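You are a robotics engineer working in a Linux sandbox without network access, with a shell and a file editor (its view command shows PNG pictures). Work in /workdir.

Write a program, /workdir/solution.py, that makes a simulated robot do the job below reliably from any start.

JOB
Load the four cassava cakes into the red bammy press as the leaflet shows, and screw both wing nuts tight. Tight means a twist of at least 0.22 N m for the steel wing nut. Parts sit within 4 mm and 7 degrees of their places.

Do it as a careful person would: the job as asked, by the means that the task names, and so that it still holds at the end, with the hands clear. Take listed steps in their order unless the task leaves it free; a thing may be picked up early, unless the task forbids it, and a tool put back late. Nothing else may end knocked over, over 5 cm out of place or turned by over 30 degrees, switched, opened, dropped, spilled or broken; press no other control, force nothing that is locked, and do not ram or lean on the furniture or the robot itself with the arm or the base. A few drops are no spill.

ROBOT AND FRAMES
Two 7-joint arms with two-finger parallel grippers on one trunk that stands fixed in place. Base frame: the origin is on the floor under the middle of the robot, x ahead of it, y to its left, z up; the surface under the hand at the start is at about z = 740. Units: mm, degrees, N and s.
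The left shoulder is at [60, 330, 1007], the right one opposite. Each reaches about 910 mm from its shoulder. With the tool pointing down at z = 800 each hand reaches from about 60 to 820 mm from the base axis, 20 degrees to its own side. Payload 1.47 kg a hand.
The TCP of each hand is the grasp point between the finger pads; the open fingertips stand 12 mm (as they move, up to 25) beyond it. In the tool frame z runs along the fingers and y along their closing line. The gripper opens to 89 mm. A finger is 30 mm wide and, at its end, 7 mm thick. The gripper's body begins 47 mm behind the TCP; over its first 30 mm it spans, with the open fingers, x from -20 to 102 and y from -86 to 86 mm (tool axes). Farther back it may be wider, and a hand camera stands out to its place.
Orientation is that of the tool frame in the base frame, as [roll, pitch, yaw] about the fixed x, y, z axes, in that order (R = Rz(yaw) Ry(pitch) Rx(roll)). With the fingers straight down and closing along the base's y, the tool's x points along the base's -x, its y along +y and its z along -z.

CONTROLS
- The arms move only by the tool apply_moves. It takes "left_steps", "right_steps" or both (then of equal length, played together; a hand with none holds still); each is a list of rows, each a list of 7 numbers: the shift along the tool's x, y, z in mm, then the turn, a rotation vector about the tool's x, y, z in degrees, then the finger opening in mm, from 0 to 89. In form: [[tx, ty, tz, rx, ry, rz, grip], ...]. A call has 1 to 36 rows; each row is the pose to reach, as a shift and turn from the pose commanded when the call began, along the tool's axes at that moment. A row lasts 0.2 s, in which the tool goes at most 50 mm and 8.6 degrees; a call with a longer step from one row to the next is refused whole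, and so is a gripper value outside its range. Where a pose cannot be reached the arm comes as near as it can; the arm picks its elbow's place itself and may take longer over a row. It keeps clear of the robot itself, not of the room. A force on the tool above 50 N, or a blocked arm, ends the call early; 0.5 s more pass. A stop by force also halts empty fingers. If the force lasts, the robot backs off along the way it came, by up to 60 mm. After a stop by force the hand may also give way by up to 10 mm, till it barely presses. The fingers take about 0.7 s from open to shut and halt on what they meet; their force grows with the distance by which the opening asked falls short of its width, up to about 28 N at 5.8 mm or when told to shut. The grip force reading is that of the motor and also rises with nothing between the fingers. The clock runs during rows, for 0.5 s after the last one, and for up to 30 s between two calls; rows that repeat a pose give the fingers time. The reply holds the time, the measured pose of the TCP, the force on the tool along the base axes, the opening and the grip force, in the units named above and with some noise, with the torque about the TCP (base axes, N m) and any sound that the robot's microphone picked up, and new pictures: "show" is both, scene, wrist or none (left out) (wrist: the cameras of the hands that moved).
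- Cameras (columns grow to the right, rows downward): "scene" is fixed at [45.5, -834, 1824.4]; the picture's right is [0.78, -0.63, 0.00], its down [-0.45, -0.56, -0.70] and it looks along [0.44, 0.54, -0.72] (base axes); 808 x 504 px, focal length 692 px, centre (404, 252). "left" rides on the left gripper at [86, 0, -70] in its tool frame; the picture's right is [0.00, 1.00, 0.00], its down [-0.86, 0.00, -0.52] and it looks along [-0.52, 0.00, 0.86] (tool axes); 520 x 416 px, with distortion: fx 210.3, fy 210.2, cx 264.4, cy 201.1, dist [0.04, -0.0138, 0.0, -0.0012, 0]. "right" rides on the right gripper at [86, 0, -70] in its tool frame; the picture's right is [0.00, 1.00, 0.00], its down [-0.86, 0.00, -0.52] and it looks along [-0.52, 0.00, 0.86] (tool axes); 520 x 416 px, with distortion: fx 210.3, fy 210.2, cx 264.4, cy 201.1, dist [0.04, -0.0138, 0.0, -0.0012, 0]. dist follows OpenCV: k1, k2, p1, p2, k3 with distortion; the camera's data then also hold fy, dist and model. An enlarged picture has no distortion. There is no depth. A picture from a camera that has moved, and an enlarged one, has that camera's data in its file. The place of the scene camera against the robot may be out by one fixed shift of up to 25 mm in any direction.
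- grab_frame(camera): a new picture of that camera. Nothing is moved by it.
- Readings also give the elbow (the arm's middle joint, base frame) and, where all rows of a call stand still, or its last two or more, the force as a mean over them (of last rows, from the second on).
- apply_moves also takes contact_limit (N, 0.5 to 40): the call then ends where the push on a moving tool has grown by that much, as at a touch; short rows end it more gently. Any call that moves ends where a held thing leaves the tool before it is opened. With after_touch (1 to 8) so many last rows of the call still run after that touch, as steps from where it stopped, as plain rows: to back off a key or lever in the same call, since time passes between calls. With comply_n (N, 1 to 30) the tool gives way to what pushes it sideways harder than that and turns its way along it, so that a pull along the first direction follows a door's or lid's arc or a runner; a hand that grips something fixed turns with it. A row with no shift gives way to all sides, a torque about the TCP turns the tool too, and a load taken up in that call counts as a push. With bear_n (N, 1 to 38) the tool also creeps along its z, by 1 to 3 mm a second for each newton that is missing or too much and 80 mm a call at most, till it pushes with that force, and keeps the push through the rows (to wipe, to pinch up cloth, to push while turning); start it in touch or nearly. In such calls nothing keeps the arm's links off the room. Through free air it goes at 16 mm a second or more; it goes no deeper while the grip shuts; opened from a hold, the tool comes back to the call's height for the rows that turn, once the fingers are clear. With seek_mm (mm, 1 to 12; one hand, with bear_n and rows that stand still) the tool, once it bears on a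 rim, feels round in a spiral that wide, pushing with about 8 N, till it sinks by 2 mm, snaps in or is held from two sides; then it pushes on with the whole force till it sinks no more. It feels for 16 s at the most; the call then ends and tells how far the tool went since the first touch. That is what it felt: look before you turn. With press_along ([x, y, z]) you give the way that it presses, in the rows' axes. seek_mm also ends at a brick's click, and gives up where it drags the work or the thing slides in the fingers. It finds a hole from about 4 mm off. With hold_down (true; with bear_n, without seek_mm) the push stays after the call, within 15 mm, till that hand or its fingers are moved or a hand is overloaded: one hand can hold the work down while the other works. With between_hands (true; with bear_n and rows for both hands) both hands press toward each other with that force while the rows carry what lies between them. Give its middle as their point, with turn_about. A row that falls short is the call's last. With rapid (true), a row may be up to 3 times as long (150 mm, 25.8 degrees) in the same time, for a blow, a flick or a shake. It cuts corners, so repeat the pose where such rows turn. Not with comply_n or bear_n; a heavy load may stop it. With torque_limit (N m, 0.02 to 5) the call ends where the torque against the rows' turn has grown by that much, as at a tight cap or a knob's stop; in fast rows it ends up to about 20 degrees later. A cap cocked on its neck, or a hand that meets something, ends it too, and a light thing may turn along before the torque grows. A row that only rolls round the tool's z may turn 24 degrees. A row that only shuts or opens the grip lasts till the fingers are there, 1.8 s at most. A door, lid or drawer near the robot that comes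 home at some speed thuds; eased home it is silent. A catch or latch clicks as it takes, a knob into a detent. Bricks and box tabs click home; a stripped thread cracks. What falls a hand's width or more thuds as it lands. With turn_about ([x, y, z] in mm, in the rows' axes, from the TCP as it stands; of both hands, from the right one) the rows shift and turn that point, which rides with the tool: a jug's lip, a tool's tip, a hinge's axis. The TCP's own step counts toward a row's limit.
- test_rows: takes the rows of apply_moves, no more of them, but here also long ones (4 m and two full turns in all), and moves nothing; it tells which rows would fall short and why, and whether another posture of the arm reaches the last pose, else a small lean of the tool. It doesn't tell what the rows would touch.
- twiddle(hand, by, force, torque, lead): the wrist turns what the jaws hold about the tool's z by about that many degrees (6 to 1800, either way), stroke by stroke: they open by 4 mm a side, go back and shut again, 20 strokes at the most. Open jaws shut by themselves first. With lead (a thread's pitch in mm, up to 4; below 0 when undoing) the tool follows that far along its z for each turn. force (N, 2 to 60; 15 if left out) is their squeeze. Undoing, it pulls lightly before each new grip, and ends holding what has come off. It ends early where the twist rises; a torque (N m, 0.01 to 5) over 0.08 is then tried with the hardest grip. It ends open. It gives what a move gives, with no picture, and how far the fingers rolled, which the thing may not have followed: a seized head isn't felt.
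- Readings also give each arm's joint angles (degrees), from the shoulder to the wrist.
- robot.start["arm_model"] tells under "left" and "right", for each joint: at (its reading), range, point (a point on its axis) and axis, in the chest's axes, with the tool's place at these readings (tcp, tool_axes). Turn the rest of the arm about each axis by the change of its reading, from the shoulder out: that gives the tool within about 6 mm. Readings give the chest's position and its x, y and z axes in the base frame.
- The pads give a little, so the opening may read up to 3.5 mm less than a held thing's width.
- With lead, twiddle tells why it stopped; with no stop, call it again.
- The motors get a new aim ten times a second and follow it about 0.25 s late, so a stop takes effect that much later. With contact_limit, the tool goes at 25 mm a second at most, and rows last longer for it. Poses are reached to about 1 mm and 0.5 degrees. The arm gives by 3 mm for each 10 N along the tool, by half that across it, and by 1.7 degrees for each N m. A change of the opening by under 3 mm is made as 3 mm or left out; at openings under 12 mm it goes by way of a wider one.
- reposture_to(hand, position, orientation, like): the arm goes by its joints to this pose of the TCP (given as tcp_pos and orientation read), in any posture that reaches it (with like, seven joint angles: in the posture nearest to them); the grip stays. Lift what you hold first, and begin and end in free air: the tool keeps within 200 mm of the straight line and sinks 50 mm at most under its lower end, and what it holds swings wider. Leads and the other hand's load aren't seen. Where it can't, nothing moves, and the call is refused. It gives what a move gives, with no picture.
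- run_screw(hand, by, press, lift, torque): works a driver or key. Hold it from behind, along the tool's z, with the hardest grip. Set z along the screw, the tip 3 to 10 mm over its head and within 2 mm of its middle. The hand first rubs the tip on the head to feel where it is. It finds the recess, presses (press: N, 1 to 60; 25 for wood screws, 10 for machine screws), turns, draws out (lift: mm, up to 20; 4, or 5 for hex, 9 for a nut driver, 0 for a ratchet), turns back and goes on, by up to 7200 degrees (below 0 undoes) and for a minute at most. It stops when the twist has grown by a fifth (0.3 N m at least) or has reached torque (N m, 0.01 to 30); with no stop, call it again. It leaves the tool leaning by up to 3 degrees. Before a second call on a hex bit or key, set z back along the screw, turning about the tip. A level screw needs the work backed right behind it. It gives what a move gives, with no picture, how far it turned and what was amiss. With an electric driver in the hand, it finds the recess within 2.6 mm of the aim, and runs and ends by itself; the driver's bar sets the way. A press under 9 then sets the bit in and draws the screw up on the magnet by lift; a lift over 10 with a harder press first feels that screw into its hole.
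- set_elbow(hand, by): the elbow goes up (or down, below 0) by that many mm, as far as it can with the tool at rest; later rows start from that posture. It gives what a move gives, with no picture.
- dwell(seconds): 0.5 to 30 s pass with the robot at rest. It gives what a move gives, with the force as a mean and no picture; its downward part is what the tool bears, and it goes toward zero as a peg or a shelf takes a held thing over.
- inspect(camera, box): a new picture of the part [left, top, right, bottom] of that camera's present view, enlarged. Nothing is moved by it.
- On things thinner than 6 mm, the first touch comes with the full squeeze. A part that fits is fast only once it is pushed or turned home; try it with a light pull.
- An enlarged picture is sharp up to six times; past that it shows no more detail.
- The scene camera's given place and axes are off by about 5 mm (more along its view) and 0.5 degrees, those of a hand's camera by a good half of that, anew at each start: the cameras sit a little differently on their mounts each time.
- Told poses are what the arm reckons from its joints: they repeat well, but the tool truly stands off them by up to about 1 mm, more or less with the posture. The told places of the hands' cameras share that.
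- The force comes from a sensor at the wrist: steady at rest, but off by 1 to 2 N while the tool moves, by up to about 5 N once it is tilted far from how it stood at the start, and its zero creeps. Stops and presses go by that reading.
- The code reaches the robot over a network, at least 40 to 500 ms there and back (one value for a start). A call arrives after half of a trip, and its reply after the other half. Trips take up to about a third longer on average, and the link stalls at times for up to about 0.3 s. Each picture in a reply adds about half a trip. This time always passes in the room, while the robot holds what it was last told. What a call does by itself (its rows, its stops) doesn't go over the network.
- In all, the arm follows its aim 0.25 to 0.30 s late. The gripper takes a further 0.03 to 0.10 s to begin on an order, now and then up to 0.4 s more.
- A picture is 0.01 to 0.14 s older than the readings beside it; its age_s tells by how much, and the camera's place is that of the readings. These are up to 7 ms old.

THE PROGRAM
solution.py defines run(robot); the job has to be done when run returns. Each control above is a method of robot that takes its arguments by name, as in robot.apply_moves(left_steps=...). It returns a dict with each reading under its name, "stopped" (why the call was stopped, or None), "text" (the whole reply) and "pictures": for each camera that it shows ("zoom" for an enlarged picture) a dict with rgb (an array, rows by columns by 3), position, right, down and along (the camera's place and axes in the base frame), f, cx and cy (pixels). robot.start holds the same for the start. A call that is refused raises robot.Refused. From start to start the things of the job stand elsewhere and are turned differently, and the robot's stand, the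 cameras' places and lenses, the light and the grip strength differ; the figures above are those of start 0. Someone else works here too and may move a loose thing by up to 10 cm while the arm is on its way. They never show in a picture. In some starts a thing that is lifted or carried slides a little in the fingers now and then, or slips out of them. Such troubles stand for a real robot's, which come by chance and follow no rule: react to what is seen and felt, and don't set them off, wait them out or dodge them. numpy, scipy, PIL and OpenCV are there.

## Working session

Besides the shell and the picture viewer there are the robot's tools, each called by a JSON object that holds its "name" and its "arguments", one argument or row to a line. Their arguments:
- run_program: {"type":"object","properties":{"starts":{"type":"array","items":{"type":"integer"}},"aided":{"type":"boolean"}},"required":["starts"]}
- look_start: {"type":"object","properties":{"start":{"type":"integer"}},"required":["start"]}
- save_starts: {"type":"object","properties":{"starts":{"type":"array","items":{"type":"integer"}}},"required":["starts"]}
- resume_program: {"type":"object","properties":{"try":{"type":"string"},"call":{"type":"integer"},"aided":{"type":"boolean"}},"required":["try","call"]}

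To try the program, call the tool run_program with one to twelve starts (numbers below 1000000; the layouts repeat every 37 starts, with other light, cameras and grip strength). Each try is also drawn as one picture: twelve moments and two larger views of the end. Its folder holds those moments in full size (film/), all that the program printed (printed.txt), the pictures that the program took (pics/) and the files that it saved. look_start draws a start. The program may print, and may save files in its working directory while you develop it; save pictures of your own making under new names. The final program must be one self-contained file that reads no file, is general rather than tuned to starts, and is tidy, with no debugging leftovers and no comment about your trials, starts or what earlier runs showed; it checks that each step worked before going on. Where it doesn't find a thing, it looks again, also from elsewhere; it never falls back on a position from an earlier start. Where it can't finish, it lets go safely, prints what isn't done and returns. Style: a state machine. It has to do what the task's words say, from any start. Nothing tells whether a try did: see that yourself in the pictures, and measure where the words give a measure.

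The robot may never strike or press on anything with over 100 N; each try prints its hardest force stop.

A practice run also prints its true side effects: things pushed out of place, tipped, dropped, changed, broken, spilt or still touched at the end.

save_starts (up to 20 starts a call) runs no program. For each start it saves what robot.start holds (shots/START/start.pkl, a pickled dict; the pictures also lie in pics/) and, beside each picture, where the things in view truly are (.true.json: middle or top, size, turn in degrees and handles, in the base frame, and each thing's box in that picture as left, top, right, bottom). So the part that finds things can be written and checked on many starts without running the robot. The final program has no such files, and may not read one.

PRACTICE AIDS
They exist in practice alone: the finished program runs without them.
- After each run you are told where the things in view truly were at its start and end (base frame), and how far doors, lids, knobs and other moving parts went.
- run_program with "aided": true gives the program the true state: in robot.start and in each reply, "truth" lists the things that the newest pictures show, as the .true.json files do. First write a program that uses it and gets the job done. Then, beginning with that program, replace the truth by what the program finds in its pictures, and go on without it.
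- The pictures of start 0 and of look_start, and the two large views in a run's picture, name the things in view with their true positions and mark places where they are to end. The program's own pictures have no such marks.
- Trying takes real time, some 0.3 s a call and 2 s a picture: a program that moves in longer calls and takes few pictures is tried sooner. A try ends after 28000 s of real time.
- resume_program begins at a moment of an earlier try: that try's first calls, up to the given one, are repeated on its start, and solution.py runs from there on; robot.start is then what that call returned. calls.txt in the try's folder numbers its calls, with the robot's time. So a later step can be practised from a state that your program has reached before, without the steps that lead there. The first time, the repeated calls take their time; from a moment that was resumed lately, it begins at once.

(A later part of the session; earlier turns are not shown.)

```bash
cd /workdir; cat src/a_head.py src/b_shapes.py
```

```text
"""Loads four cassava cakes into the bammy press and screws both wing nuts tight.

The order is the leaflet's: rings, cakes, plungers, bar, wing nuts. Every part is found
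with the hand cameras by fitting its outline, measured again in the fingers, lowered under
a force limit and checked before the next one is fetched. Units are mm, degrees and N.
"""
from collections import namedtuple
from functools import lru_cache
from itertools import product

import cv2
import numpy as np
from scipy.optimize import least_squares, linear_sum_assignment
from scipy.spatial.transform import Rotation

UP = np.array([0.0, 0.0, 1.0])
TABLE = 740.0

# The press: heights in the base frame, places along its long axis.
PLATE_TOP, RIM_TOP, STUD_TOP = 760.0, 767.0, 849.5
PLATE_HALF = (178.0, 48.0)
SEATS = (-99.0, -33.0, 33.0, 99.0)
STUDS = (-153.0, 153.0)
DRAIN_RADIUS = 12.0
THREAD_PITCH = 1.25

# The leaflet stands on its lower edge and leans back.
LEAFLET_WIDTH, LEAFLET_DEPTH, LEAFLET_HEIGHT = 420.0, 193.0, 265.0
# How far from the press, ahead and to the sides, things can stand on the table.
WORKPLACE = np.array([355.0, 585.0])
TRAY_HALF, TRAY_FLOOR, TRAY_TOP = 90.0, 744.0, 752.0

# The hand: half the width of a pad, and its camera in the tool frame.
PAD_HALF = 16.0
CAMERA_PLACE = np.array([86.0, 0.0, -70.0])
CAMERA_AXES = np.array([[0.0, 1.0, 0.0], [-0.856, 0.0, -0.517], [-0.517, 0.0, 0.856]]).T
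CAMERA_FOCAL, CAMERA_CENTRE, CAMERA_SIZE = 212.0, np.array([262.0, 204.0]), np.array([520, 416])


# ---------------------------------------------------------------- geometry

def unit(v):
    v = np.asarray(v, float)
    return v / (np.linalg.norm(v, axis=-1, keepdims=True) + 1e-12)


def wrap(angle):
    return (angle + 180.0) % 360.0 - 180.0


def turn(vector):
    """Rotation matrix of a rotation vector in degrees."""
    return Rotation.from_rotvec(vector, degrees=True).as_matrix()


def turn_vector(matrix):
    return Rotation.from_matrix(matrix).as_rotvec(degrees=True)


def about_z(angle):
    return turn(np.multiply.outer(angle, UP))


def heading(v):
    return np.degrees(np.arctan2(v[..., 1], v[..., 0]))


def toward(angle):
    a = np.radians(angle)
    return np.stack([np.cos(a), np.sin(a), np.zeros_like(a)], -1)


def angle_between(a, b):
    return np.degrees(np.arccos(np.clip((unit(a) * unit(b)).sum(-1), -1, 1)))


def dot(a, b):
    return (a * b).sum(-1)


def flat_norm(v):
    return np.hypot(v[..., 0], v[..., 1])


def flat_distance(a, b):
    return float(np.hypot(a[0] - b[0], a[1] - b[1]))


def disc(radius, step):
    """Level shifts on a square grid, up to the radius."""
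    line = np.arange(-int(radius / step), int(radius / step) + 1) * step
    grid = np.stack(np.meshgrid(line, line, 0.0), -1).reshape(-1, 3)
    return grid[flat_norm(grid) <= radius]


class Pose:
    """A frame: its origin p and its axes, the columns of R."""

    def __init__(self, p, R=None):
        self.p = np.array(p, float)
        self.R = np.eye(3) if R is None else np.array(R, float)

    def __call__(self, points):
        return np.asarray(points, float) @ self.R.T + self.p

    def __matmul__(self, other):
        return Pose(self(other.p), self.R @ other.R)

    def local(self, points):
        return (np.asarray(points, float) - self.p) @ self.R

    def inverse(self):
        return Pose(-self.p @ self.R, self.R.T)

    def shifted(self, by):
        return Pose(self.p + by, self.R)

    def raised(self, by):
        return self.shifted(by * UP)

    def turned(self, R, about):
        return Pose(about + R @ (self.p - about), R @ self.R)

    def gap(self, other):
        """Distance and angle to another pose."""
        return np.linalg.norm(other.p - self.p), np.linalg.norm(turn_vector(self.R.T @ other.R))

    @property
    def axis(self):
        return self.R[:, 2]

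    @property
    def lean(self):
        return angle_between(self.axis, UP)


# ---------------------------------------------------------------- shapes of the parts

def prism(corners, low, high, axes=(0, 1, 2)):
    """A convex polygon (counterclockwise) drawn out from low to high, as (planes, corners)."""
    corners = np.array(corners, float)
    along = unit(np.roll(corners, -1, 0) - corners)
    out = np.c_[along[:, 1], -along[:, 0]]
    normals = np.vstack([np.c_[out, np.zeros(len(out))], UP, -UP])
    offsets = np.r_[(out * corners).sum(1), high, -low]
    points = np.vstack([np.c_[corners, np.full(len(corners), h)] for h in (low, high)])
    order = np.argsort(axes)
    return (normals[:, order], offsets), points[:, order]


def block(x, y, z):
    return prism([(x[0], y[0]), (x[1], y[0]), (x[1], y[1]), (x[0], y[1])], *z)


def drum(radius, low, high, x=0.0, y=0.0):
    return prism(toward(np.arange(0.0, 360.0, 15.0))[:, :2] * radius + (x, y), low, high)


def circle(radius, height, x=0.0):
    angles = np.linspace(0, 360, int(np.clip(radius * 3, 20, 60)), endpoint=False)
    return toward(angles) * radius + (x, 0, height), toward(angles + 90)


def segment(a, b, spacing=1.5):
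    a, b = np.array(a, float), np.array(b, float)
    count = max(1, int(np.linalg.norm(b - a) / spacing))
    share = (np.arange(count)[:, None] + 0.5) / count
    return a + (b - a) * share, np.tile(unit(b - a), (count, 1))


class Shape:
    """A thing's convex pieces and the edges that a camera sees; z is its axis, its foot at z = 0."""

    def __init__(self, solids, edges=(), walls=(), bore=0.0):
        self.solids, self.walls, self.bore = solids, walls, bore
        self.edges = list(edges)
        self.corners = np.vstack([s[1] for s in solids])
        self.low, self.high = self.corners.min(0), self.corners.max(0)
        self.middle = (self.low + self.high) / 2
        self.size = np.linalg.norm(self.corners - self.middle, axis=1).max()

    def hides(self, points, eye):
        """Which points lie behind or inside it, seen from the eye (all in its own frame)."""
        result, rays = np.zeros(len(points), bool), eye - points
        for (normals, offsets), _ in self.solids:
            room, rate = offsets - 0.3 - points @ normals.T, rays @ normals.T
            reach = room / np.where(np.abs(rate) < 1e-9, 1e-9, rate)
            result |= np.where(rate < 0, reach, 0).max(1).clip(0) < np.where(rate >= 0, reach, 1).min(1).clip(max=1)
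        if self.bore:
            shares = [np.clip((z - points[:, 2:]) / (rays[:, 2:] + 1e-9), 0, 1) for z in (0, self.high[2])]
            result &= np.maximum(*[flat_norm(points + share * rays) for share in shares]) > self.bore + 0.1
        return result

    def outline(self, pose, eye, screens=()):
        """Edge points and their tangents in its own frame, without those that are hidden."""
        here, edges = pose.local(eye), list(self.edges)
        spacing = max(2.0, 0.7 / (flat_norm(unit(here)) + 1e-6))
        for radius, low, high in self.walls:
            span = np.degrees(np.arccos(min(1.0, radius / (flat_norm(here) + 1e-6))))
            for side in (-span, span) if span > 45 else ():
                foot = toward(heading(here) + side) * radius
                edges.append(segment(foot + low * UP, foot + high * UP, spacing))
        points, tangents = (np.vstack(column) for column in zip(*edges))
        seen = ~self.hides(points, here)
        for shape, place in screens:
            seen[seen] = ~shape.hides(place.local(pose(points[seen])), place.local(eye))
        return points[seen], tangents[seen]

    def distance(self, points, limit):
        """Distance of points in the thing's frame from it, up to the limit; never too long."""
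        result = np.full(len(points), float(limit))
        for (normals, offsets), corners in self.solids:
            near = ((points > corners.min(0) - limit) & (points < corners.max(0) + limit)).all(1)
            result[near] = np.minimum(result[near], (points[near] @ normals.T - offsets).max(1, initial=-99))
        return result

    def resting(self, R, at, floor=TABLE):
        """The pose with these axes whose middle is over `at` and which touches the floor."""
        middle = R @ self.middle
        return Pose([at[0] - middle[0], at[1] - middle[1], floor - (self.corners @ R[2]).min()], R)


def nut_shape():
    wing = np.array([(8.0, 1.0), (12.7, 2.3), (19.75, 13.0), (19.75, 20.0), (17.0, 22.8),
                     (13.3, 21.8), (8.0, 10.3)])
    solids = [drum(9.0, 0, 12)]
    edges = [circle(r, h) for r in (9.0, 4.25) for h in (0, 12)]
    for side in (1, -1):
        corners = (wing * (side, 1))[::side]
        solids.append(prism(corners, -2.2, 2.2, axes=(0, 2, 1)))
        edges += [segment((a[0], y, a[1]), (b[0], y, b[1]))
                  for a, b in zip(corners, corners[1:]) for y in (-2.05, 2.05)]
    return Shape(solids, edges, [(9.0, 0, 12)])


def cake_shape(squeeze=1.0):
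    """A cake; between the fingers it is narrower along its y."""
    scale, outline = np.array([1.0, squeeze, 1.0]), toward(np.arange(0.0, 360.0, 15.0))
    solids = [prism((outline * radius * scale)[:, :2], low, 22 - low) for radius, low in ((21, 1.5), (19.5, 0))]
    circles = (circle(19.45, 22), circle(19.45, 0), circle(20.9, 1.5))
    return Shape(solids, [(points * scale, unit(tangents * scale)) for points, tangents in circles],
                 [(20.9, 1.5, 20.5)] if squeeze == 1 else ())


def bar_shape():
    edges = rectangle(172, 17, 0, 1, 5.0) + rectangle(172, 17, 18, 1, 5.0) + [circle(5.25, 18, x) for x in STUDS]
    return Shape([block((-172, 172), (-17, 17), (0, 18))], edges)


def rectangle(x, y, z, corner, spacing=6.0):
    """The straight parts of a level rectangle with round corners."""
    return ([segment((corner - x, side * y, z), (x - corner, side * y, z), spacing) for side in (1, -1)]
            + [segment((side * x, corner - y, z), (side * x, y - corner, z), spacing) for side in (1, -1)])


def press_shape():
    (x, y), plate, rim, tip = PLATE_HALF, PLATE_TOP - TABLE, RIM_TOP - TABLE, STUD_TOP - TABLE
    solids = [block((-x, x), (-y, y), (0, plate))]
    solids += [drum(30.5, plate, rim, seat) for seat in SEATS] + [drum(4.0, plate, tip, stud) for stud in STUDS]
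    solids += [drum(7.5, plate, plate + 5, 165 * i, 36 * j) for i in (1, -1) for j in (1, -1)]
    return Shape(solids, [circle(r, rim, seat) for seat in SEATS for r in (26.25, 30.45)])


def tray_shape():
    half, top = TRAY_HALF, TRAY_TOP - TABLE
    whole = (-half, half)
    solids = [block(whole, whole, (0, TRAY_FLOOR - TABLE))]
    for wall in ((-half, 5 - half), (half - 5, half)):
        solids += [block(wall, whole, (0, top)), block(whole, wall, (0, top))]
    return Shape(solids, rectangle(half, half, top - 1, 15))


def leaflet_shape():
    """The origin is the middle of its lower edge; y points to its back."""
    half = LEAFLET_WIDTH / 2
    top = np.array([0, LEAFLET_DEPTH / 2, LEAFLET_HEIGHT])
    solid = prism([(0, 0), (LEAFLET_DEPTH, 0), top[1:]], -half, half, axes=(1, 2, 0))
    ends = [np.array([x, 0, 1.0]) for x in (-half, half)]
    return Shape([solid], [segment(*ends, 8.0)] + [segment(end, end + top / 3, 4.0) for end in ends])


SHAPES = {
    "press": press_shape(),
    "tray": tray_shape(),
    "leaflet": leaflet_shape(),
    "ring": Shape([drum(25.5, 0, 36)], [circle(r, h) for r in (25.4, 22.4) for h in (0, 36)],
                  [(25.4, 0, 36)], bore=22.5),
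    "cake": cake_shape(),
    "squeezed cake": cake_shape(0.91),
    "cake top": Shape([drum(19.5, 0, 22)], [circle(19.45, 22)]),
    "plunger": Shape([drum(21.5, 0, 11), drum(11.0, 11, 38.7), drum(10.0, 11, 40)],
                     [circle(21.5, 11), circle(21.5, 0), circle(10.9, 11), circle(10.9, 38.7)],
                     [(21.5, 0, 11), (10.9, 11, 38)]),
    "bar": bar_shape(),
    "bar holes": Shape([block((-172, 172), (-17, 17), (0, 18))], [circle(5.25, 18, x) for x in STUDS]),
    "nut": nut_shape(),
    "seat": Shape([drum(30.5, -7, 0)], [circle(r, 0) for r in (26.25, 30.45)]),
    "stud": Shape([drum(4.0, -89, -1), drum(3.0, -1, 0)], [circle(3.0, 0)], [(4.0, -70, -2)]),
    "stud from above": Shape([drum(4.0, -89, -1), drum(3.0, -1, 0)], [circle(3.0, 0), circle(4.0, -1)]),
}


def fingertip(opening):
    """How far the fingertips stand beyond the TCP; the linkage lengthens as it shuts."""
    return float(np.sqrt(55.0 ** 2 - (opening / 2 - 9.0) ** 2) - 29.7)


def finger_solids(opening):
    """Pads, ribs and linkage in the tool frame."""
    tip, half = fingertip(opening), opening / 2
    pieces = ((PAD_HALF, 7, 0, 41), (8, 13, 7, 41), (12, 27, 41, 55), (16, max(46, 70 - half), 55, 90))
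    return [block((-width, width), sorted((side * half, side * (half + out))), (tip - back, tip - front))
            for side in (1, -1) for width, out, front, back in pieces]


PALM = [block((-25, 25), (-54, 54), (-150, -46))]
FITTINGS = [block((74, 110), (-14, 14), (-101, -66)), block((-57, 90), (-22, 22), (-150, -82)),
            block((-38, 38), (-54, 54), (-150, -77))]
WRIST = [block((-40, 40), (-40, 40), (-190, -150)), block((-60, 60), (-60, 60), (-300, -190))]


def skin(solids, spacing):
    """Points all over the faces of the boxes round these solids."""
    points = []
    for _, corners in solids:
        low, high = corners.min(0), corners.max(0)
        lines = [np.linspace(a, b, int(np.ceil((b - a) / spacing)) + 1) for a, b in zip(low, high)]
        grid = np.stack(np.meshgrid(*lines), -1).reshape(-1, 3)
        points.append(grid[(np.isclose(grid, low) | np.isclose(grid, high)).any(1)])
    return np.vstack(points)


@lru_cache(maxsize=None)
def hand_points(opening, swept):
    """Points on the hand in the tool frame, and the room that each needs besides.

    With swept, they include the room through which the fingers shut.
    """
    fingers = finger_solids(opening)
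    between = [block((-PAD_HALF, PAD_HALF), (-opening / 2, opening / 2), (0, fingertip(18)))] * swept
    groups = ((skin(fingers[:2] + fingers[4:6] + between, 7), 0), (skin(fingers[2:4] + fingers[6:], 12), 3),
              (skin(PALM + FITTINGS, 17), 5), (skin(WRIST, 30), 14))
    return np.vstack([g[0] for g in groups]), np.concatenate([np.full(len(g[0]), g[1]) for g in groups])
```

```bash
cd /workdir; cat src/d_world.py
```

```text
# ---------------------------------------------------------------- what stands on the table

COUNT = {"ring": 4, "cake": 4, "plunger": 4, "bar": 1, "nut": 2}
# In the press: the height of a part's foot, and of the rim that it has to pass.
FOOT = {"ring": PLATE_TOP, "cake": PLATE_TOP, "plunger": 782.0, "bar": 822.0, "nut": 846.6}
RIM = {"ring": RIM_TOP, "cake": 796.0, "plunger": 796.0, "bar": STUD_TOP, "nut": STUD_TOP}
# How a part can lie when it has fallen over: the lean of its axis, and its roll about that axis.
FALLEN = {"ring": ((90, 0),), "cake": ((90, 0),), "plunger": ((90, 0), (111, 0)),
          "nut": ((90, 0), (90, 19), (90, -19), (122, 0))}
GOOD_FIT, FAIR_FIT = 0.55, 0.48
# A part counts as being in its slot only if so many points of its outline are in view.
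LEAST_OUTLINE = {"ring": 130, "cake": 25, "plunger": 90, "bar": 100, "nut": 100}

Patch = namedtuple("Patch", "at size area pixels")

CELL = 3.0
MAP = np.stack(np.meshgrid(np.arange(150, 1080, CELL), np.arange(-990, 690, CELL), 0.0, indexing="ij"), -1)[:, :, 0]


def top_view(views, test, z):
    """A map of the level z: the share of views whose colour there passes the test (NaN: unseen)."""
    votes, seen = np.zeros(MAP.shape[:2]), np.zeros(MAP.shape[:2])
    for view in views:
        pixels = view.project(MAP + z * UP)
        inside = view.contains(pixels)
        votes += inside * test(*np.moveaxis(view.sample(view.field("colour"), pixels), -1, 0))
        seen += inside
    return np.where(seen > 0, votes / np.maximum(seen, 1), np.nan)


def best_rectangle(image, half_length, half_width, angles, allowed=True):
    """The pose of the rectangle that best fits a patch of a map, its middle where allowed, and how well it does."""
    image = np.nan_to_num(image, nan=0.3).astype(np.float32)
    reach = int((np.hypot(half_length, half_width) + 20) / CELL)
    line = np.arange(-reach, reach + 1) * CELL
    grid = np.stack(np.meshgrid(line, line, 0.0, indexing="ij"), -1)[:, :, 0]

    def match(angle):
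        outside = (np.abs(grid @ about_z(angle))[..., :2] - (half_length, half_width)).max(-1)
        inner = np.clip(0.5 - outside / CELL, 0, 1) * (outside > -20)
        band = np.clip(0.5 + outside / CELL, 0, 1) * (outside < 14)
        scores = cv2.filter2D(image, -1, (inner / inner.sum() - band / band.sum()).astype(np.float32)) * allowed
        return scores.max(), angle, np.unravel_index(scores.argmax(), scores.shape)

    rough = max(match(angle) for angle in angles)[1]
    score, angle, cell = max(match(angle) for angle in rough + np.arange(-2.5, 2.6, 0.5))
    return Pose(MAP[cell] + TABLE * UP, about_z(angle)), score


def drain_holes(view, press):
    """The drain holes that a picture shows: their places on the press and their pixels."""
    red, scale = cv2.GaussianBlur(view.rgb[..., 0], (0, 0), 0.6), view.scale(press.p)
    darkness = (1 - red / (cv2.medianBlur(red, 2 * int(5 * scale) + 1) + 1.0)).astype(np.float32)
    spots = np.minimum(cv2.GaussianBlur(darkness, (0, 0), 0.6 * scale), 0.25)
    shifts, places, pixels = disc(13, 0.6), [], []
    for seat in SEATS:
        holes = toward(np.arange(0.0, 360, 60)) * DRAIN_RADIUS + (seat, 0, PLATE_TOP - TABLE)
        shift = shifts[view.sample(spots, view.project(press(holes) + shifts[:, None])).sum(1).argmax()]
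        found = []
        for hole in holes:
            pixel, reach = view.project(press(hole) + shift), int(3.6 * view.scale(press(hole))) + 1
            if view.contains(pixel, reach + 1):
                u, v = pixel.round().astype(int) - reach
                patch = darkness[v:v + 2 * reach + 1, u:u + 2 * reach + 1]
                weights = np.clip(patch / max(patch.max(), 1e-3) - 0.35, 0, 0.4)
                if patch.max() > 0.2 and weights.sum() - weights[1:-1, 1:-1].sum() < 0.1:
                    found.append((hole, np.tensordot(np.indices(patch.shape)[::-1], weights, 2) / weights.sum() + (u, v)))
        if len(found) >= 4:
            places += [hole for hole, _ in found]
            pixels += [pixel for _, pixel in found]
    return np.array(places), np.array(pixels)


def looks_like(view, kind, pose):
    """Whether the picture has the colour of this kind of part where it would be, or the bar's holes."""
    covered = view.cover(SHAPES[kind].solids, pose)
    for shape, place in view.screens:
        covered &= ~view.cover(shape.solids, place)
    if not covered.any():
        return False
    if kind == "bar":
        return view.fit(SHAPES["bar holes"], pose, (1, 1, 0.01, 0.01, 0.01, 0.01)).quality > 0.25
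    if kind == "cake" and np.median(view.field("colour")[covered]) < 0.95:
        return False
    red, _, blue = np.median(view.field("soft")[covered], axis=0) + 4
    low, high = {"plunger": (1.35, 9), "cake": (0.85, 1.6), "nut": (0.6, 1.45)}.get(kind, (0, 99))
    return low < red / blue < high


def foreign(view, bed, scale):
    """Mask of what lies on the red press or the brown bar and is not of its colour."""
    red, green, blue = np.moveaxis(np.log(view.field("colour")), -1, 0)
    kernel = np.ones((int(5 * scale) + 1,) * 2, np.uint8)
    bed = cv2.erode(bed.astype(np.uint8), kernel) > 0
    if not bed.any():
        return bed
    pale = red - green < 0.35 * np.median((red - green)[bed])
    yellow = green - blue > np.median((green - blue)[bed]) + 0.25
    return cv2.morphologyEx((bed & (pale | yellow)).astype(np.uint8), cv2.MORPH_OPEN, kernel[::2, ::2]) > 0


def without_lines(view, mask):
    """The mask of edges without the long straight ones, such as those of shadows."""
    blur = 12 * np.clip(view.scale(view.lift(view.limits / 2, TABLE)), 1, 4)
    weights = np.dstack([unit(view.field("grain")) * mask[..., None], mask]).astype(np.float32)
    weights = cv2.GaussianBlur(weights, (0, 0), blur)
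    return mask & (flat_norm(weights) < 0.8 * weights[..., 2])


def stood_up(pose):
    """The pose turned upright about its foot, the shortest way."""
    return pose.turned(turn(unit(np.cross(pose.axis, UP)) * pose.lean), pose.p)


class Part:
    """A ring, cake, plunger, bar or nut; slot is its place in the press once it sits there."""

    def __init__(self, kind, pose, sharpness=0.0, slot=None, propped=False):
        self.kind, self.shape, self.pose = kind, SHAPES[kind], pose
        self.sharpness, self.slot, self.propped, self.last_view = sharpness, slot, propped, None

    @property
    def middle(self):
        return self.pose(self.shape.middle)

    @property
    def upright(self):
        return self.pose.lean < 25


class World:
    """The press, the tray, the leaflet and the parts, as the pictures have shown them."""

    def __init__(self):
        self.fixtures, self.parts = {}, []

    @property
    def press(self):
        return self.fixtures["press"]

    def loose(self, kind=None):
        return [part for part in self.parts if part.slot is None and kind in (None, part.kind)]

    def seated(self, kind):
        return {part.slot: part for part in self.parts if part.kind == kind and part.slot is not None}

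    def free_slots(self, kind):
        return [slot for slot in range(COUNT[kind]) if slot not in self.seated(kind)]

    def on_press(self, point):
        return (np.abs(self.press.local(point)[:2]) < PLATE_HALF).all()

    def open_slots(self, part):
        """The free slots for a part on which no other part has fallen."""
        strays = [other for other in self.loose() if other is not part and self.on_press(other.middle)]
        return [slot for slot in self.free_slots(part.kind)
                if all(flat_distance(other.middle, self.slot_pose(part.kind, slot).p) > other.shape.size + 25
                       for other in strays)]

    def missing(self):
        return [kind for kind, count in COUNT.items() if sum(p.kind == kind for p in self.parts) < count]

    def bodies(self, without=None):
        return ([(SHAPES[name], pose) for name, pose in self.fixtures.items()]
                + [(part.shape, part.pose) for part in self.parts if part is not without])

    def screens(self, point, without=None, but=()):
        """What may hide things near this point."""
        return [(shape, pose) for shape, pose in self.bodies(without)
                if shape not in but and flat_distance(pose(shape.middle), point) < shape.size + 90]

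    def floor(self, point):
        tray = self.fixtures.get("tray")
        return TRAY_FLOOR if tray and np.abs(tray.local(point)[:2]).max() < TRAY_HALF else TABLE

    def distance(self, points, limit, without=None):
        """Distance of each point from the nearest thing over the table, up to the limit."""
        flat = points.reshape(-1, 3)
        result = np.full(len(flat), float(limit))
        low = np.flatnonzero(flat[:, 2] < STUD_TOP + 30 + limit)
        for shape, pose in self.bodies(without):
            corners = pose(shape.corners)
            near = low if corners[:, 2].max() < STUD_TOP + 30 else np.arange(len(flat))
            for axis in (1, 0, 2):
                values = flat[near, axis]
                near = near[(values > corners[:, axis].min() - limit) & (values < corners[:, axis].max() + limit)]
            if len(near):
                result[near] = np.minimum(result[near], shape.distance(pose.local(flat[near]), limit))
        return result.reshape(points.shape[:-1])

    def support(self, shape, pose, without=None):
        """How far a thing at this pose is from all that could bear it; below 0 it would stick in something."""
        corners = pose(shape.corners)
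        return min(corners[:, 2].min() - TABLE, self.distance(corners, 30, without).min())

    def refined(self, views, name, pose):
        """The pose of a large thing by its edges, in the view that shows most of them."""
        fits = [view.locate(SHAPES[name], [pose], 6, screens=self.screens(pose.p, but=[SHAPES[name]]))
                for view in views if len(view.visible(SHAPES[name], pose)[0]) > 30]
        fits = [fit for fit in fits if fit.quality > GOOD_FIT and fit.pose.gap(pose)[0] < 10]
        return max(fits, key=lambda fit: fit.quality * fit.count).pose if fits else pose

    def find_fixtures(self, views):
        """Finds the press, the tray and the leaflet by colour and size."""
        if "press" not in self.fixtures:
            red = top_view(views, lambda r, g, b: r > 1.5 * np.maximum(g, b), PLATE_TOP - 2)
            pose, score = best_rectangle(red, *PLATE_HALF, np.arange(0, 180, 4.0))
            if score < 0.5:
                return
            self.fixtures["press"] = self.refined(views, "press", pose)

        blue = top_view(views, lambda r, g, b: b > 1.5 * r, TRAY_TOP - 3)
        pose, score = best_rectangle(blue, TRAY_HALF, TRAY_HALF, np.arange(0, 90, 4.0), self.on_table(MAP, 40))
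        if score > 0.4:
            self.fixtures["tray"] = self.refined(views, "tray", pose)

        white = top_view(views, lambda r, g, b: np.minimum(r, b) > 1.3, TABLE)
        pose, score = best_rectangle(white, LEAFLET_WIDTH / 2, 7, np.arange(-150, -30, 4.0), self.on_table(MAP, 40))
        if score > 0.3:
            self.fixtures["leaflet"] = self.refined(views, "leaflet", pose @ Pose([0, -7, 0]))

    def find_bar(self, views):
        """Finds the bar, while it is loose, by colour and size."""
        if self.seated("bar"):
            return
        self.parts = [part for part in self.parts if part.kind != "bar"]
        brown = top_view(views, lambda r, g, b: r > 1.12 * g, TABLE + 15)
        brown[(np.abs(self.press.local(MAP)[..., :2]) < np.add(PLATE_HALF, 6)).all(-1)] = 0
        pose, score = best_rectangle(brown, 172, 18, np.arange(0, 180, 4.0), self.on_table(MAP, 10))
        if score > 0.5:
            self.parts.append(Part("bar", self.refined(views, "bar", pose)))

    def on_table(self, points, margin=0.0):
        return (np.abs(points - self.press.p)[..., :2] < WORKPLACE - margin).all(-1)

    def slot_pose(self, kind, slot):
        ring = self.seated("ring").get(slot) if kind in ("cake", "plunger") else None
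        place = ring.pose.p if ring else self.press(({"bar": (0,), "nut": STUDS}.get(kind, SEATS)[slot], 0, 0))
        return Pose([place[0], place[1], FOOT[kind]], self.press.R)

    def sight_ring(self, view, slot, screens):
        """Measures a seated ring anew, since each camera has small errors of its own; False if it is not there."""
        ring = self.seated("ring").get(slot)
        if ring is None:
            return False
        screens = screens + [(part.shape, part.pose) for part in self.parts if part.slot is not None and part is not ring]
        fit = view.locate(ring.shape, [ring.pose], 5, (3, 3, 0.8, 0.01, 0.01, 0.01), screens)
        note("target", round(fit.quality, 2), fit.count, fit.pose.p - ring.pose.p)  #dev
        draw(view, ring.shape, fit.pose, screens, True)  #dev
        if fit.quality > GOOD_FIT:
            ring.pose = Pose([*fit.pose.p[:2], FOOT["ring"]])
        return fit.quality > GOOD_FIT or fit.count < 100

    def in_slot(self, view, kind, slot):
        """The part of this kind, if the view shows one sitting squarely in this slot."""
        if kind in ("cake", "plunger"):
            self.sight_ring(view, slot, [(SHAPES[kind], self.slot_pose(kind, slot))])
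        shape, seat = SHAPES["cake top" if kind == "cake" else kind], self.slot_pose(kind, slot)
        screens = [(part.shape, part.pose) for part in self.parts if part.slot is not None and part.kind != kind]
        poses = [seat @ Pose(np.zeros(3), about_z(angle)) for angle in (range(0, 180, 4) if kind == "nut" else [0])]
        lean = 5 if kind == "nut" else 0.4 if kind == "bar" else 1
        play = {"cake": 2.5, "plunger": 2.5, "nut": 6.0}.get(kind, 4.5)
        fit = view.locate(shape, poses, play, (1.5, 1.5, 1.5, lean, lean, 10 if kind == "nut" else 0.5), screens)
        note("in slot", kind, slot, round(fit.quality, 2), fit.count, fit.pose.p - seat.p, "lean", round(fit.pose.lean, 1))  #dev
        draw(view, shape, fit.pose, screens)  #dev
        square = (flat_distance(fit.pose.p, seat.p) < play + 1 and abs(fit.pose.p[2] - seat.p[2]) < 4
                  and fit.pose.lean < 3 + 2 * lean)
        clear = fit.quality > {"cake": 0.82, "bar": FAIR_FIT}.get(kind, 0.6) and fit.count > LEAST_OUTLINE[kind]
        if square and clear and (kind != "cake" or self.filled(view, slot)):
            return Part(kind, Pose([*fit.pose.p[:2], seat.p[2]], stood_up(fit.pose).R), slot=slot)
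        return None

    def filled(self, view, slot):
        """Whether something hides the red floor of a seated ring."""
        ring = self.seated("ring")[slot]
        floor = disc(19, 2) + 0.5 * UP
        pixels = view.project(ring.pose(floor[~ring.shape.hides(floor, ring.pose.local(view.eye))]))
        pixels = pixels[view.contains(pixels)]
        if len(pixels) < 20:
            return False
        red, green, _ = view.sample(view.field("colour"), pixels[None])[0].T
        return np.mean(red > 1.25 * green) < 0.3

    def rest_poses(self, kind, at, fallen, turns=None):
        shape, floor = SHAPES[kind], self.floor(at)
        if fallen:
            turns = turns or range(0, 180 if kind in ("ring", "cake") else 360, 15)
            return [shape.resting(about_z(a) @ turn([lean, 0, 0]) @ about_z(roll), at, floor)
                    for lean, roll in FALLEN[kind] for a in turns]
        return [shape.resting(about_z(a), at, floor) for a in (range(0, 180, 6) if kind == "nut" else [0])]

    def recognise(self, view, kind, poses, radius, freedom=None, without=None):
        """The best fit of a loose part near these poses; its quality is 0 if the colour is wrong."""
        shape = SHAPES[kind]
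        if freedom is None and poses[0].lean > 25:
            freedom = (20, 20, 0.5, 4, 4, 20)
        elif freedom is None:
            freedom = ON_THE_FLAT if kind in ("nut", "bar") else SLIDING
        fit = view.locate(shape, poses, radius, freedom, self.screens(poses[0].p, without))
        seen = fit.count > (0.4 if without else 0.6) * len(shape.outline(fit.pose, view.eye)[0])
        return fit if seen and looks_like(view, kind, fit.pose) else fit._replace(quality=0.0)

    def clutter(self, view):
        """Mask of what a picture shows besides the known things."""
        mask = view.field("edge") > max(6.0, 2.6 * view.field("floor"))
        beds = [(SHAPES["press"], self.press)] + [(part.shape, part.pose) for part in self.parts if part.kind == "bar"]
        for shape, pose in beds:
            mask &= ~view.cover(shape.solids, pose, 3.5)
            if self.missing():
                mask |= foreign(view, view.cover(shape.solids[:1], pose), view.scale(pose.p))
        mask &= ~view.cover(SHAPES["press"].solids[5:], self.press, 3.5)
        for shape, pose in view.screens + self.bodies():
            if all(shape is not bed for bed, _ in beds):
                mask &= ~view.cover(shape.solids[1:] if shape is SHAPES["tray"] else shape.solids, pose, 3.5)
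        return mask

    def refit(self, view, part):
        """The fit of a known part in this view, also if it has rolled, tipped or settled since."""
        poses = [part.pose]
        if not part.upright and not part.propped:
            poses += self.rest_poses(part.kind, part.middle, True, [heading(part.pose.axis) + 90])
        fit = self.recognise(view, part.kind, poses, 10, FREELY if part.propped else None, part)
        for fallen in (False, True) if part.propped or (part.kind == "nut" and fit.quality < 0.7) else ():
            flat = self.recognise(view, part.kind, self.rest_poses(part.kind, part.middle, fallen), 10, None, part)
            if (flat.quality > max(FAIR_FIT, fit.quality - 0.15 * part.propped)
                    and self.support(part.shape, flat.pose, part) > -5):
                fit, part.propped = flat, False
        return fit

    def observe(self, view):
        """Brings the loose parts up to date: those that are there, gone or new in this view."""
        doubted = []
        for part in self.loose():
            inside = view.contains(view.project(part.pose(part.shape.corners)))
            slant = angle_between(view.eye - part.middle, UP)
            if (inside.mean() < 0.45 and not view.contains(view.project(part.middle))
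                    or view.scale(part.middle) < 0.6 or slant > 72):
                continue
            fit = self.refit(view, part)
            if fit.quality > (FAIR_FIT if part.propped or part.kind == "nut" else GOOD_FIT):
                part.last_view = view
                sharpness = view.scale(part.middle) * fit.quality * np.sqrt(fit.count)
                if sharpness > 0.7 * part.sharpness or fit.pose.gap(part.pose)[0] > 2:
                    part.pose, part.sharpness = fit.pose, sharpness
            elif (part.kind != "bar" and inside.all() and slant < 58
                  and fit.count > 0.75 * len(part.shape.outline(fit.pose, view.eye)[0])):
                doubted.append(part)
        self.parts = [part for part in self.parts if part not in doubted]
        for kind in (None, *{part.kind for part in doubted if part.propped}):
            self.find_small_things(view, kind)
        clutter = self.clutter(view)
        self.parts += [part for part in doubted
                       if clutter[view.cover(part.shape.solids, part.pose, 1)].mean() > 0.12]

    def patches(self, view):
        """The unexplained patches of a picture, the largest first."""
        mask = without_lines(view, self.clutter(view)).astype(np.uint8)
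        count, labels = cv2.connectedComponents(cv2.dilate(mask, np.ones((7, 7), np.uint8)))
        found = []
        for label in range(1, count):
            pixels = np.nonzero((labels == label) & (mask > 0))
            spots = view.lift(np.c_[pixels[::-1]], TABLE + 18)
            at = (spots.min(0) + spots.max(0)) / 2
            patch = Patch(at, flat_norm(spots - at).max(), len(spots) / view.scale(at) ** 2, pixels)
            if 7 < patch.size < 110 and patch.area > 30 and self.on_table(at):
                found.append(patch)
        return sorted(found, key=lambda patch: -patch.area)

    def find_small_things(self, view, lost=None):
        """Tries the outlines of the small parts on each patch; of a lost kind, in any pose."""
        tried = []
        while len(tried) < (4 if lost else 30) and lost in (None, *self.missing()):
            fresh = [patch for patch in self.patches(view) if all(flat_distance(patch.at, old) > 3 for old in tried)]
            if not fresh:
                return
            tried.append(fresh[0].at)
            part = self.identify_lost(view, lost, fresh[0]) if lost else self.identify(view, fresh[0])
            if part:
                part.last_view = view
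                self.parts.append(part)

    def flat_fit(self, view, patch, kind, fallen):
        """The fit of a part that rests on the table or the tray at this patch; of quality 0 if it cannot be."""
        shape, radius = SHAPES[kind], max(12, patch.size - 8) if kind == "nut" else max(22, patch.size)
        fit = self.recognise(view, kind, self.rest_poses(kind, patch.at, fallen), radius)
        middle = fit.pose(shape.middle)
        possible = self.distance(middle[None], 12)[0] > 4 and self.on_table(middle) and not self.on_press(middle)
        if kind == "nut":
            # Its small outline also fits a piece of a larger thing, so it has to explain the patch.
            possible = (possible and view.contains(view.project(fit.pose(shape.corners))).all()
                        and view.cover(shape.solids, fit.pose, 4)[patch.pixels].mean() > 0.8)
        return fit._replace(quality=fit.quality * possible)

    def identify(self, view, patch):
        """The part that rests flat at this patch, if there is one."""
        rounds = [([("ring", False), ("cake", False), ("plunger", False)], 0.78),
                  ([("nut", False), ("nut", True)], GOOD_FIT),
                  ([(kind, True) for kind in ("ring", "cake", "plunger") if kind in self.missing()], 0.7)]
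        fits = []
        for trials, needed in rounds:
            fits += [(kind, self.flat_fit(view, patch, kind, fallen)) for kind, fallen in trials]
            good = [(kind, fit) for kind, fit in fits if fit.quality > needed]
            if good:
                kind, fit = max(good, key=lambda pair: pair[1].quality ** 4 * pair[1].count)
                return Part(kind, fit.pose, view.scale(patch.at) * fit.quality * np.sqrt(fit.count))
        return None

    def identify_lost(self, view, kind, patch):
        """A lost part at this patch: one that shows only faintly, lies on top of something or leans on it."""
        flat = max((self.flat_fit(view, patch, kind, fallen) for fallen in (False, True)), key=lambda fit: fit.quality)
        if flat.quality > FAIR_FIT:
            return Part(kind, flat.pose)
        shape, fits = SHAPES[kind], []
        leans = np.arange(0, 91 if kind in ("ring", "cake") else 181, 22.5)
        axes = [about_z(a) @ turn([lean, 0, 0]) @ about_z(spin) for lean in leans
                for a in (range(0, 360, 30) if lean % 180 else [0])
                for spin in ([0] if kind != "nut" else (0, 60, 120) if lean % 180 else range(0, 180, 20))]
        for level in (TABLE + 4, PLATE_TOP + 3, RIM["cake"], FOOT["bar"] + 18):
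            middle = view.lift(view.project(patch.at), level + shape.middle[2] + 2)
            if level < PLATE_TOP or self.distance(middle[None], 60)[0] < shape.size + 12:
                poses = [Pose(middle - R @ shape.middle, R) for R in axes]
                fit = self.recognise(view, kind, poses, max(16, patch.size - 10), FREELY)
                gap = self.support(shape, fit.pose)
                note("propped", kind, level, round(fit.quality, 2), fit.count, fit.pose(shape.middle), round(fit.pose.lean), "gap", round(gap, 1))  #dev
                if fit.quality > FAIR_FIT and -5 < gap < 10:
                    fits.append(fit)
        if not fits:
            return None
        pose = max(fits, key=lambda fit: fit.quality).pose
        if kind in ("ring", "cake") and pose.lean > 90:
            pose = pose.turned(turn(180 * pose.R[:, 0]), pose(shape.middle))
        return Part(kind, pose, propped=True)
```

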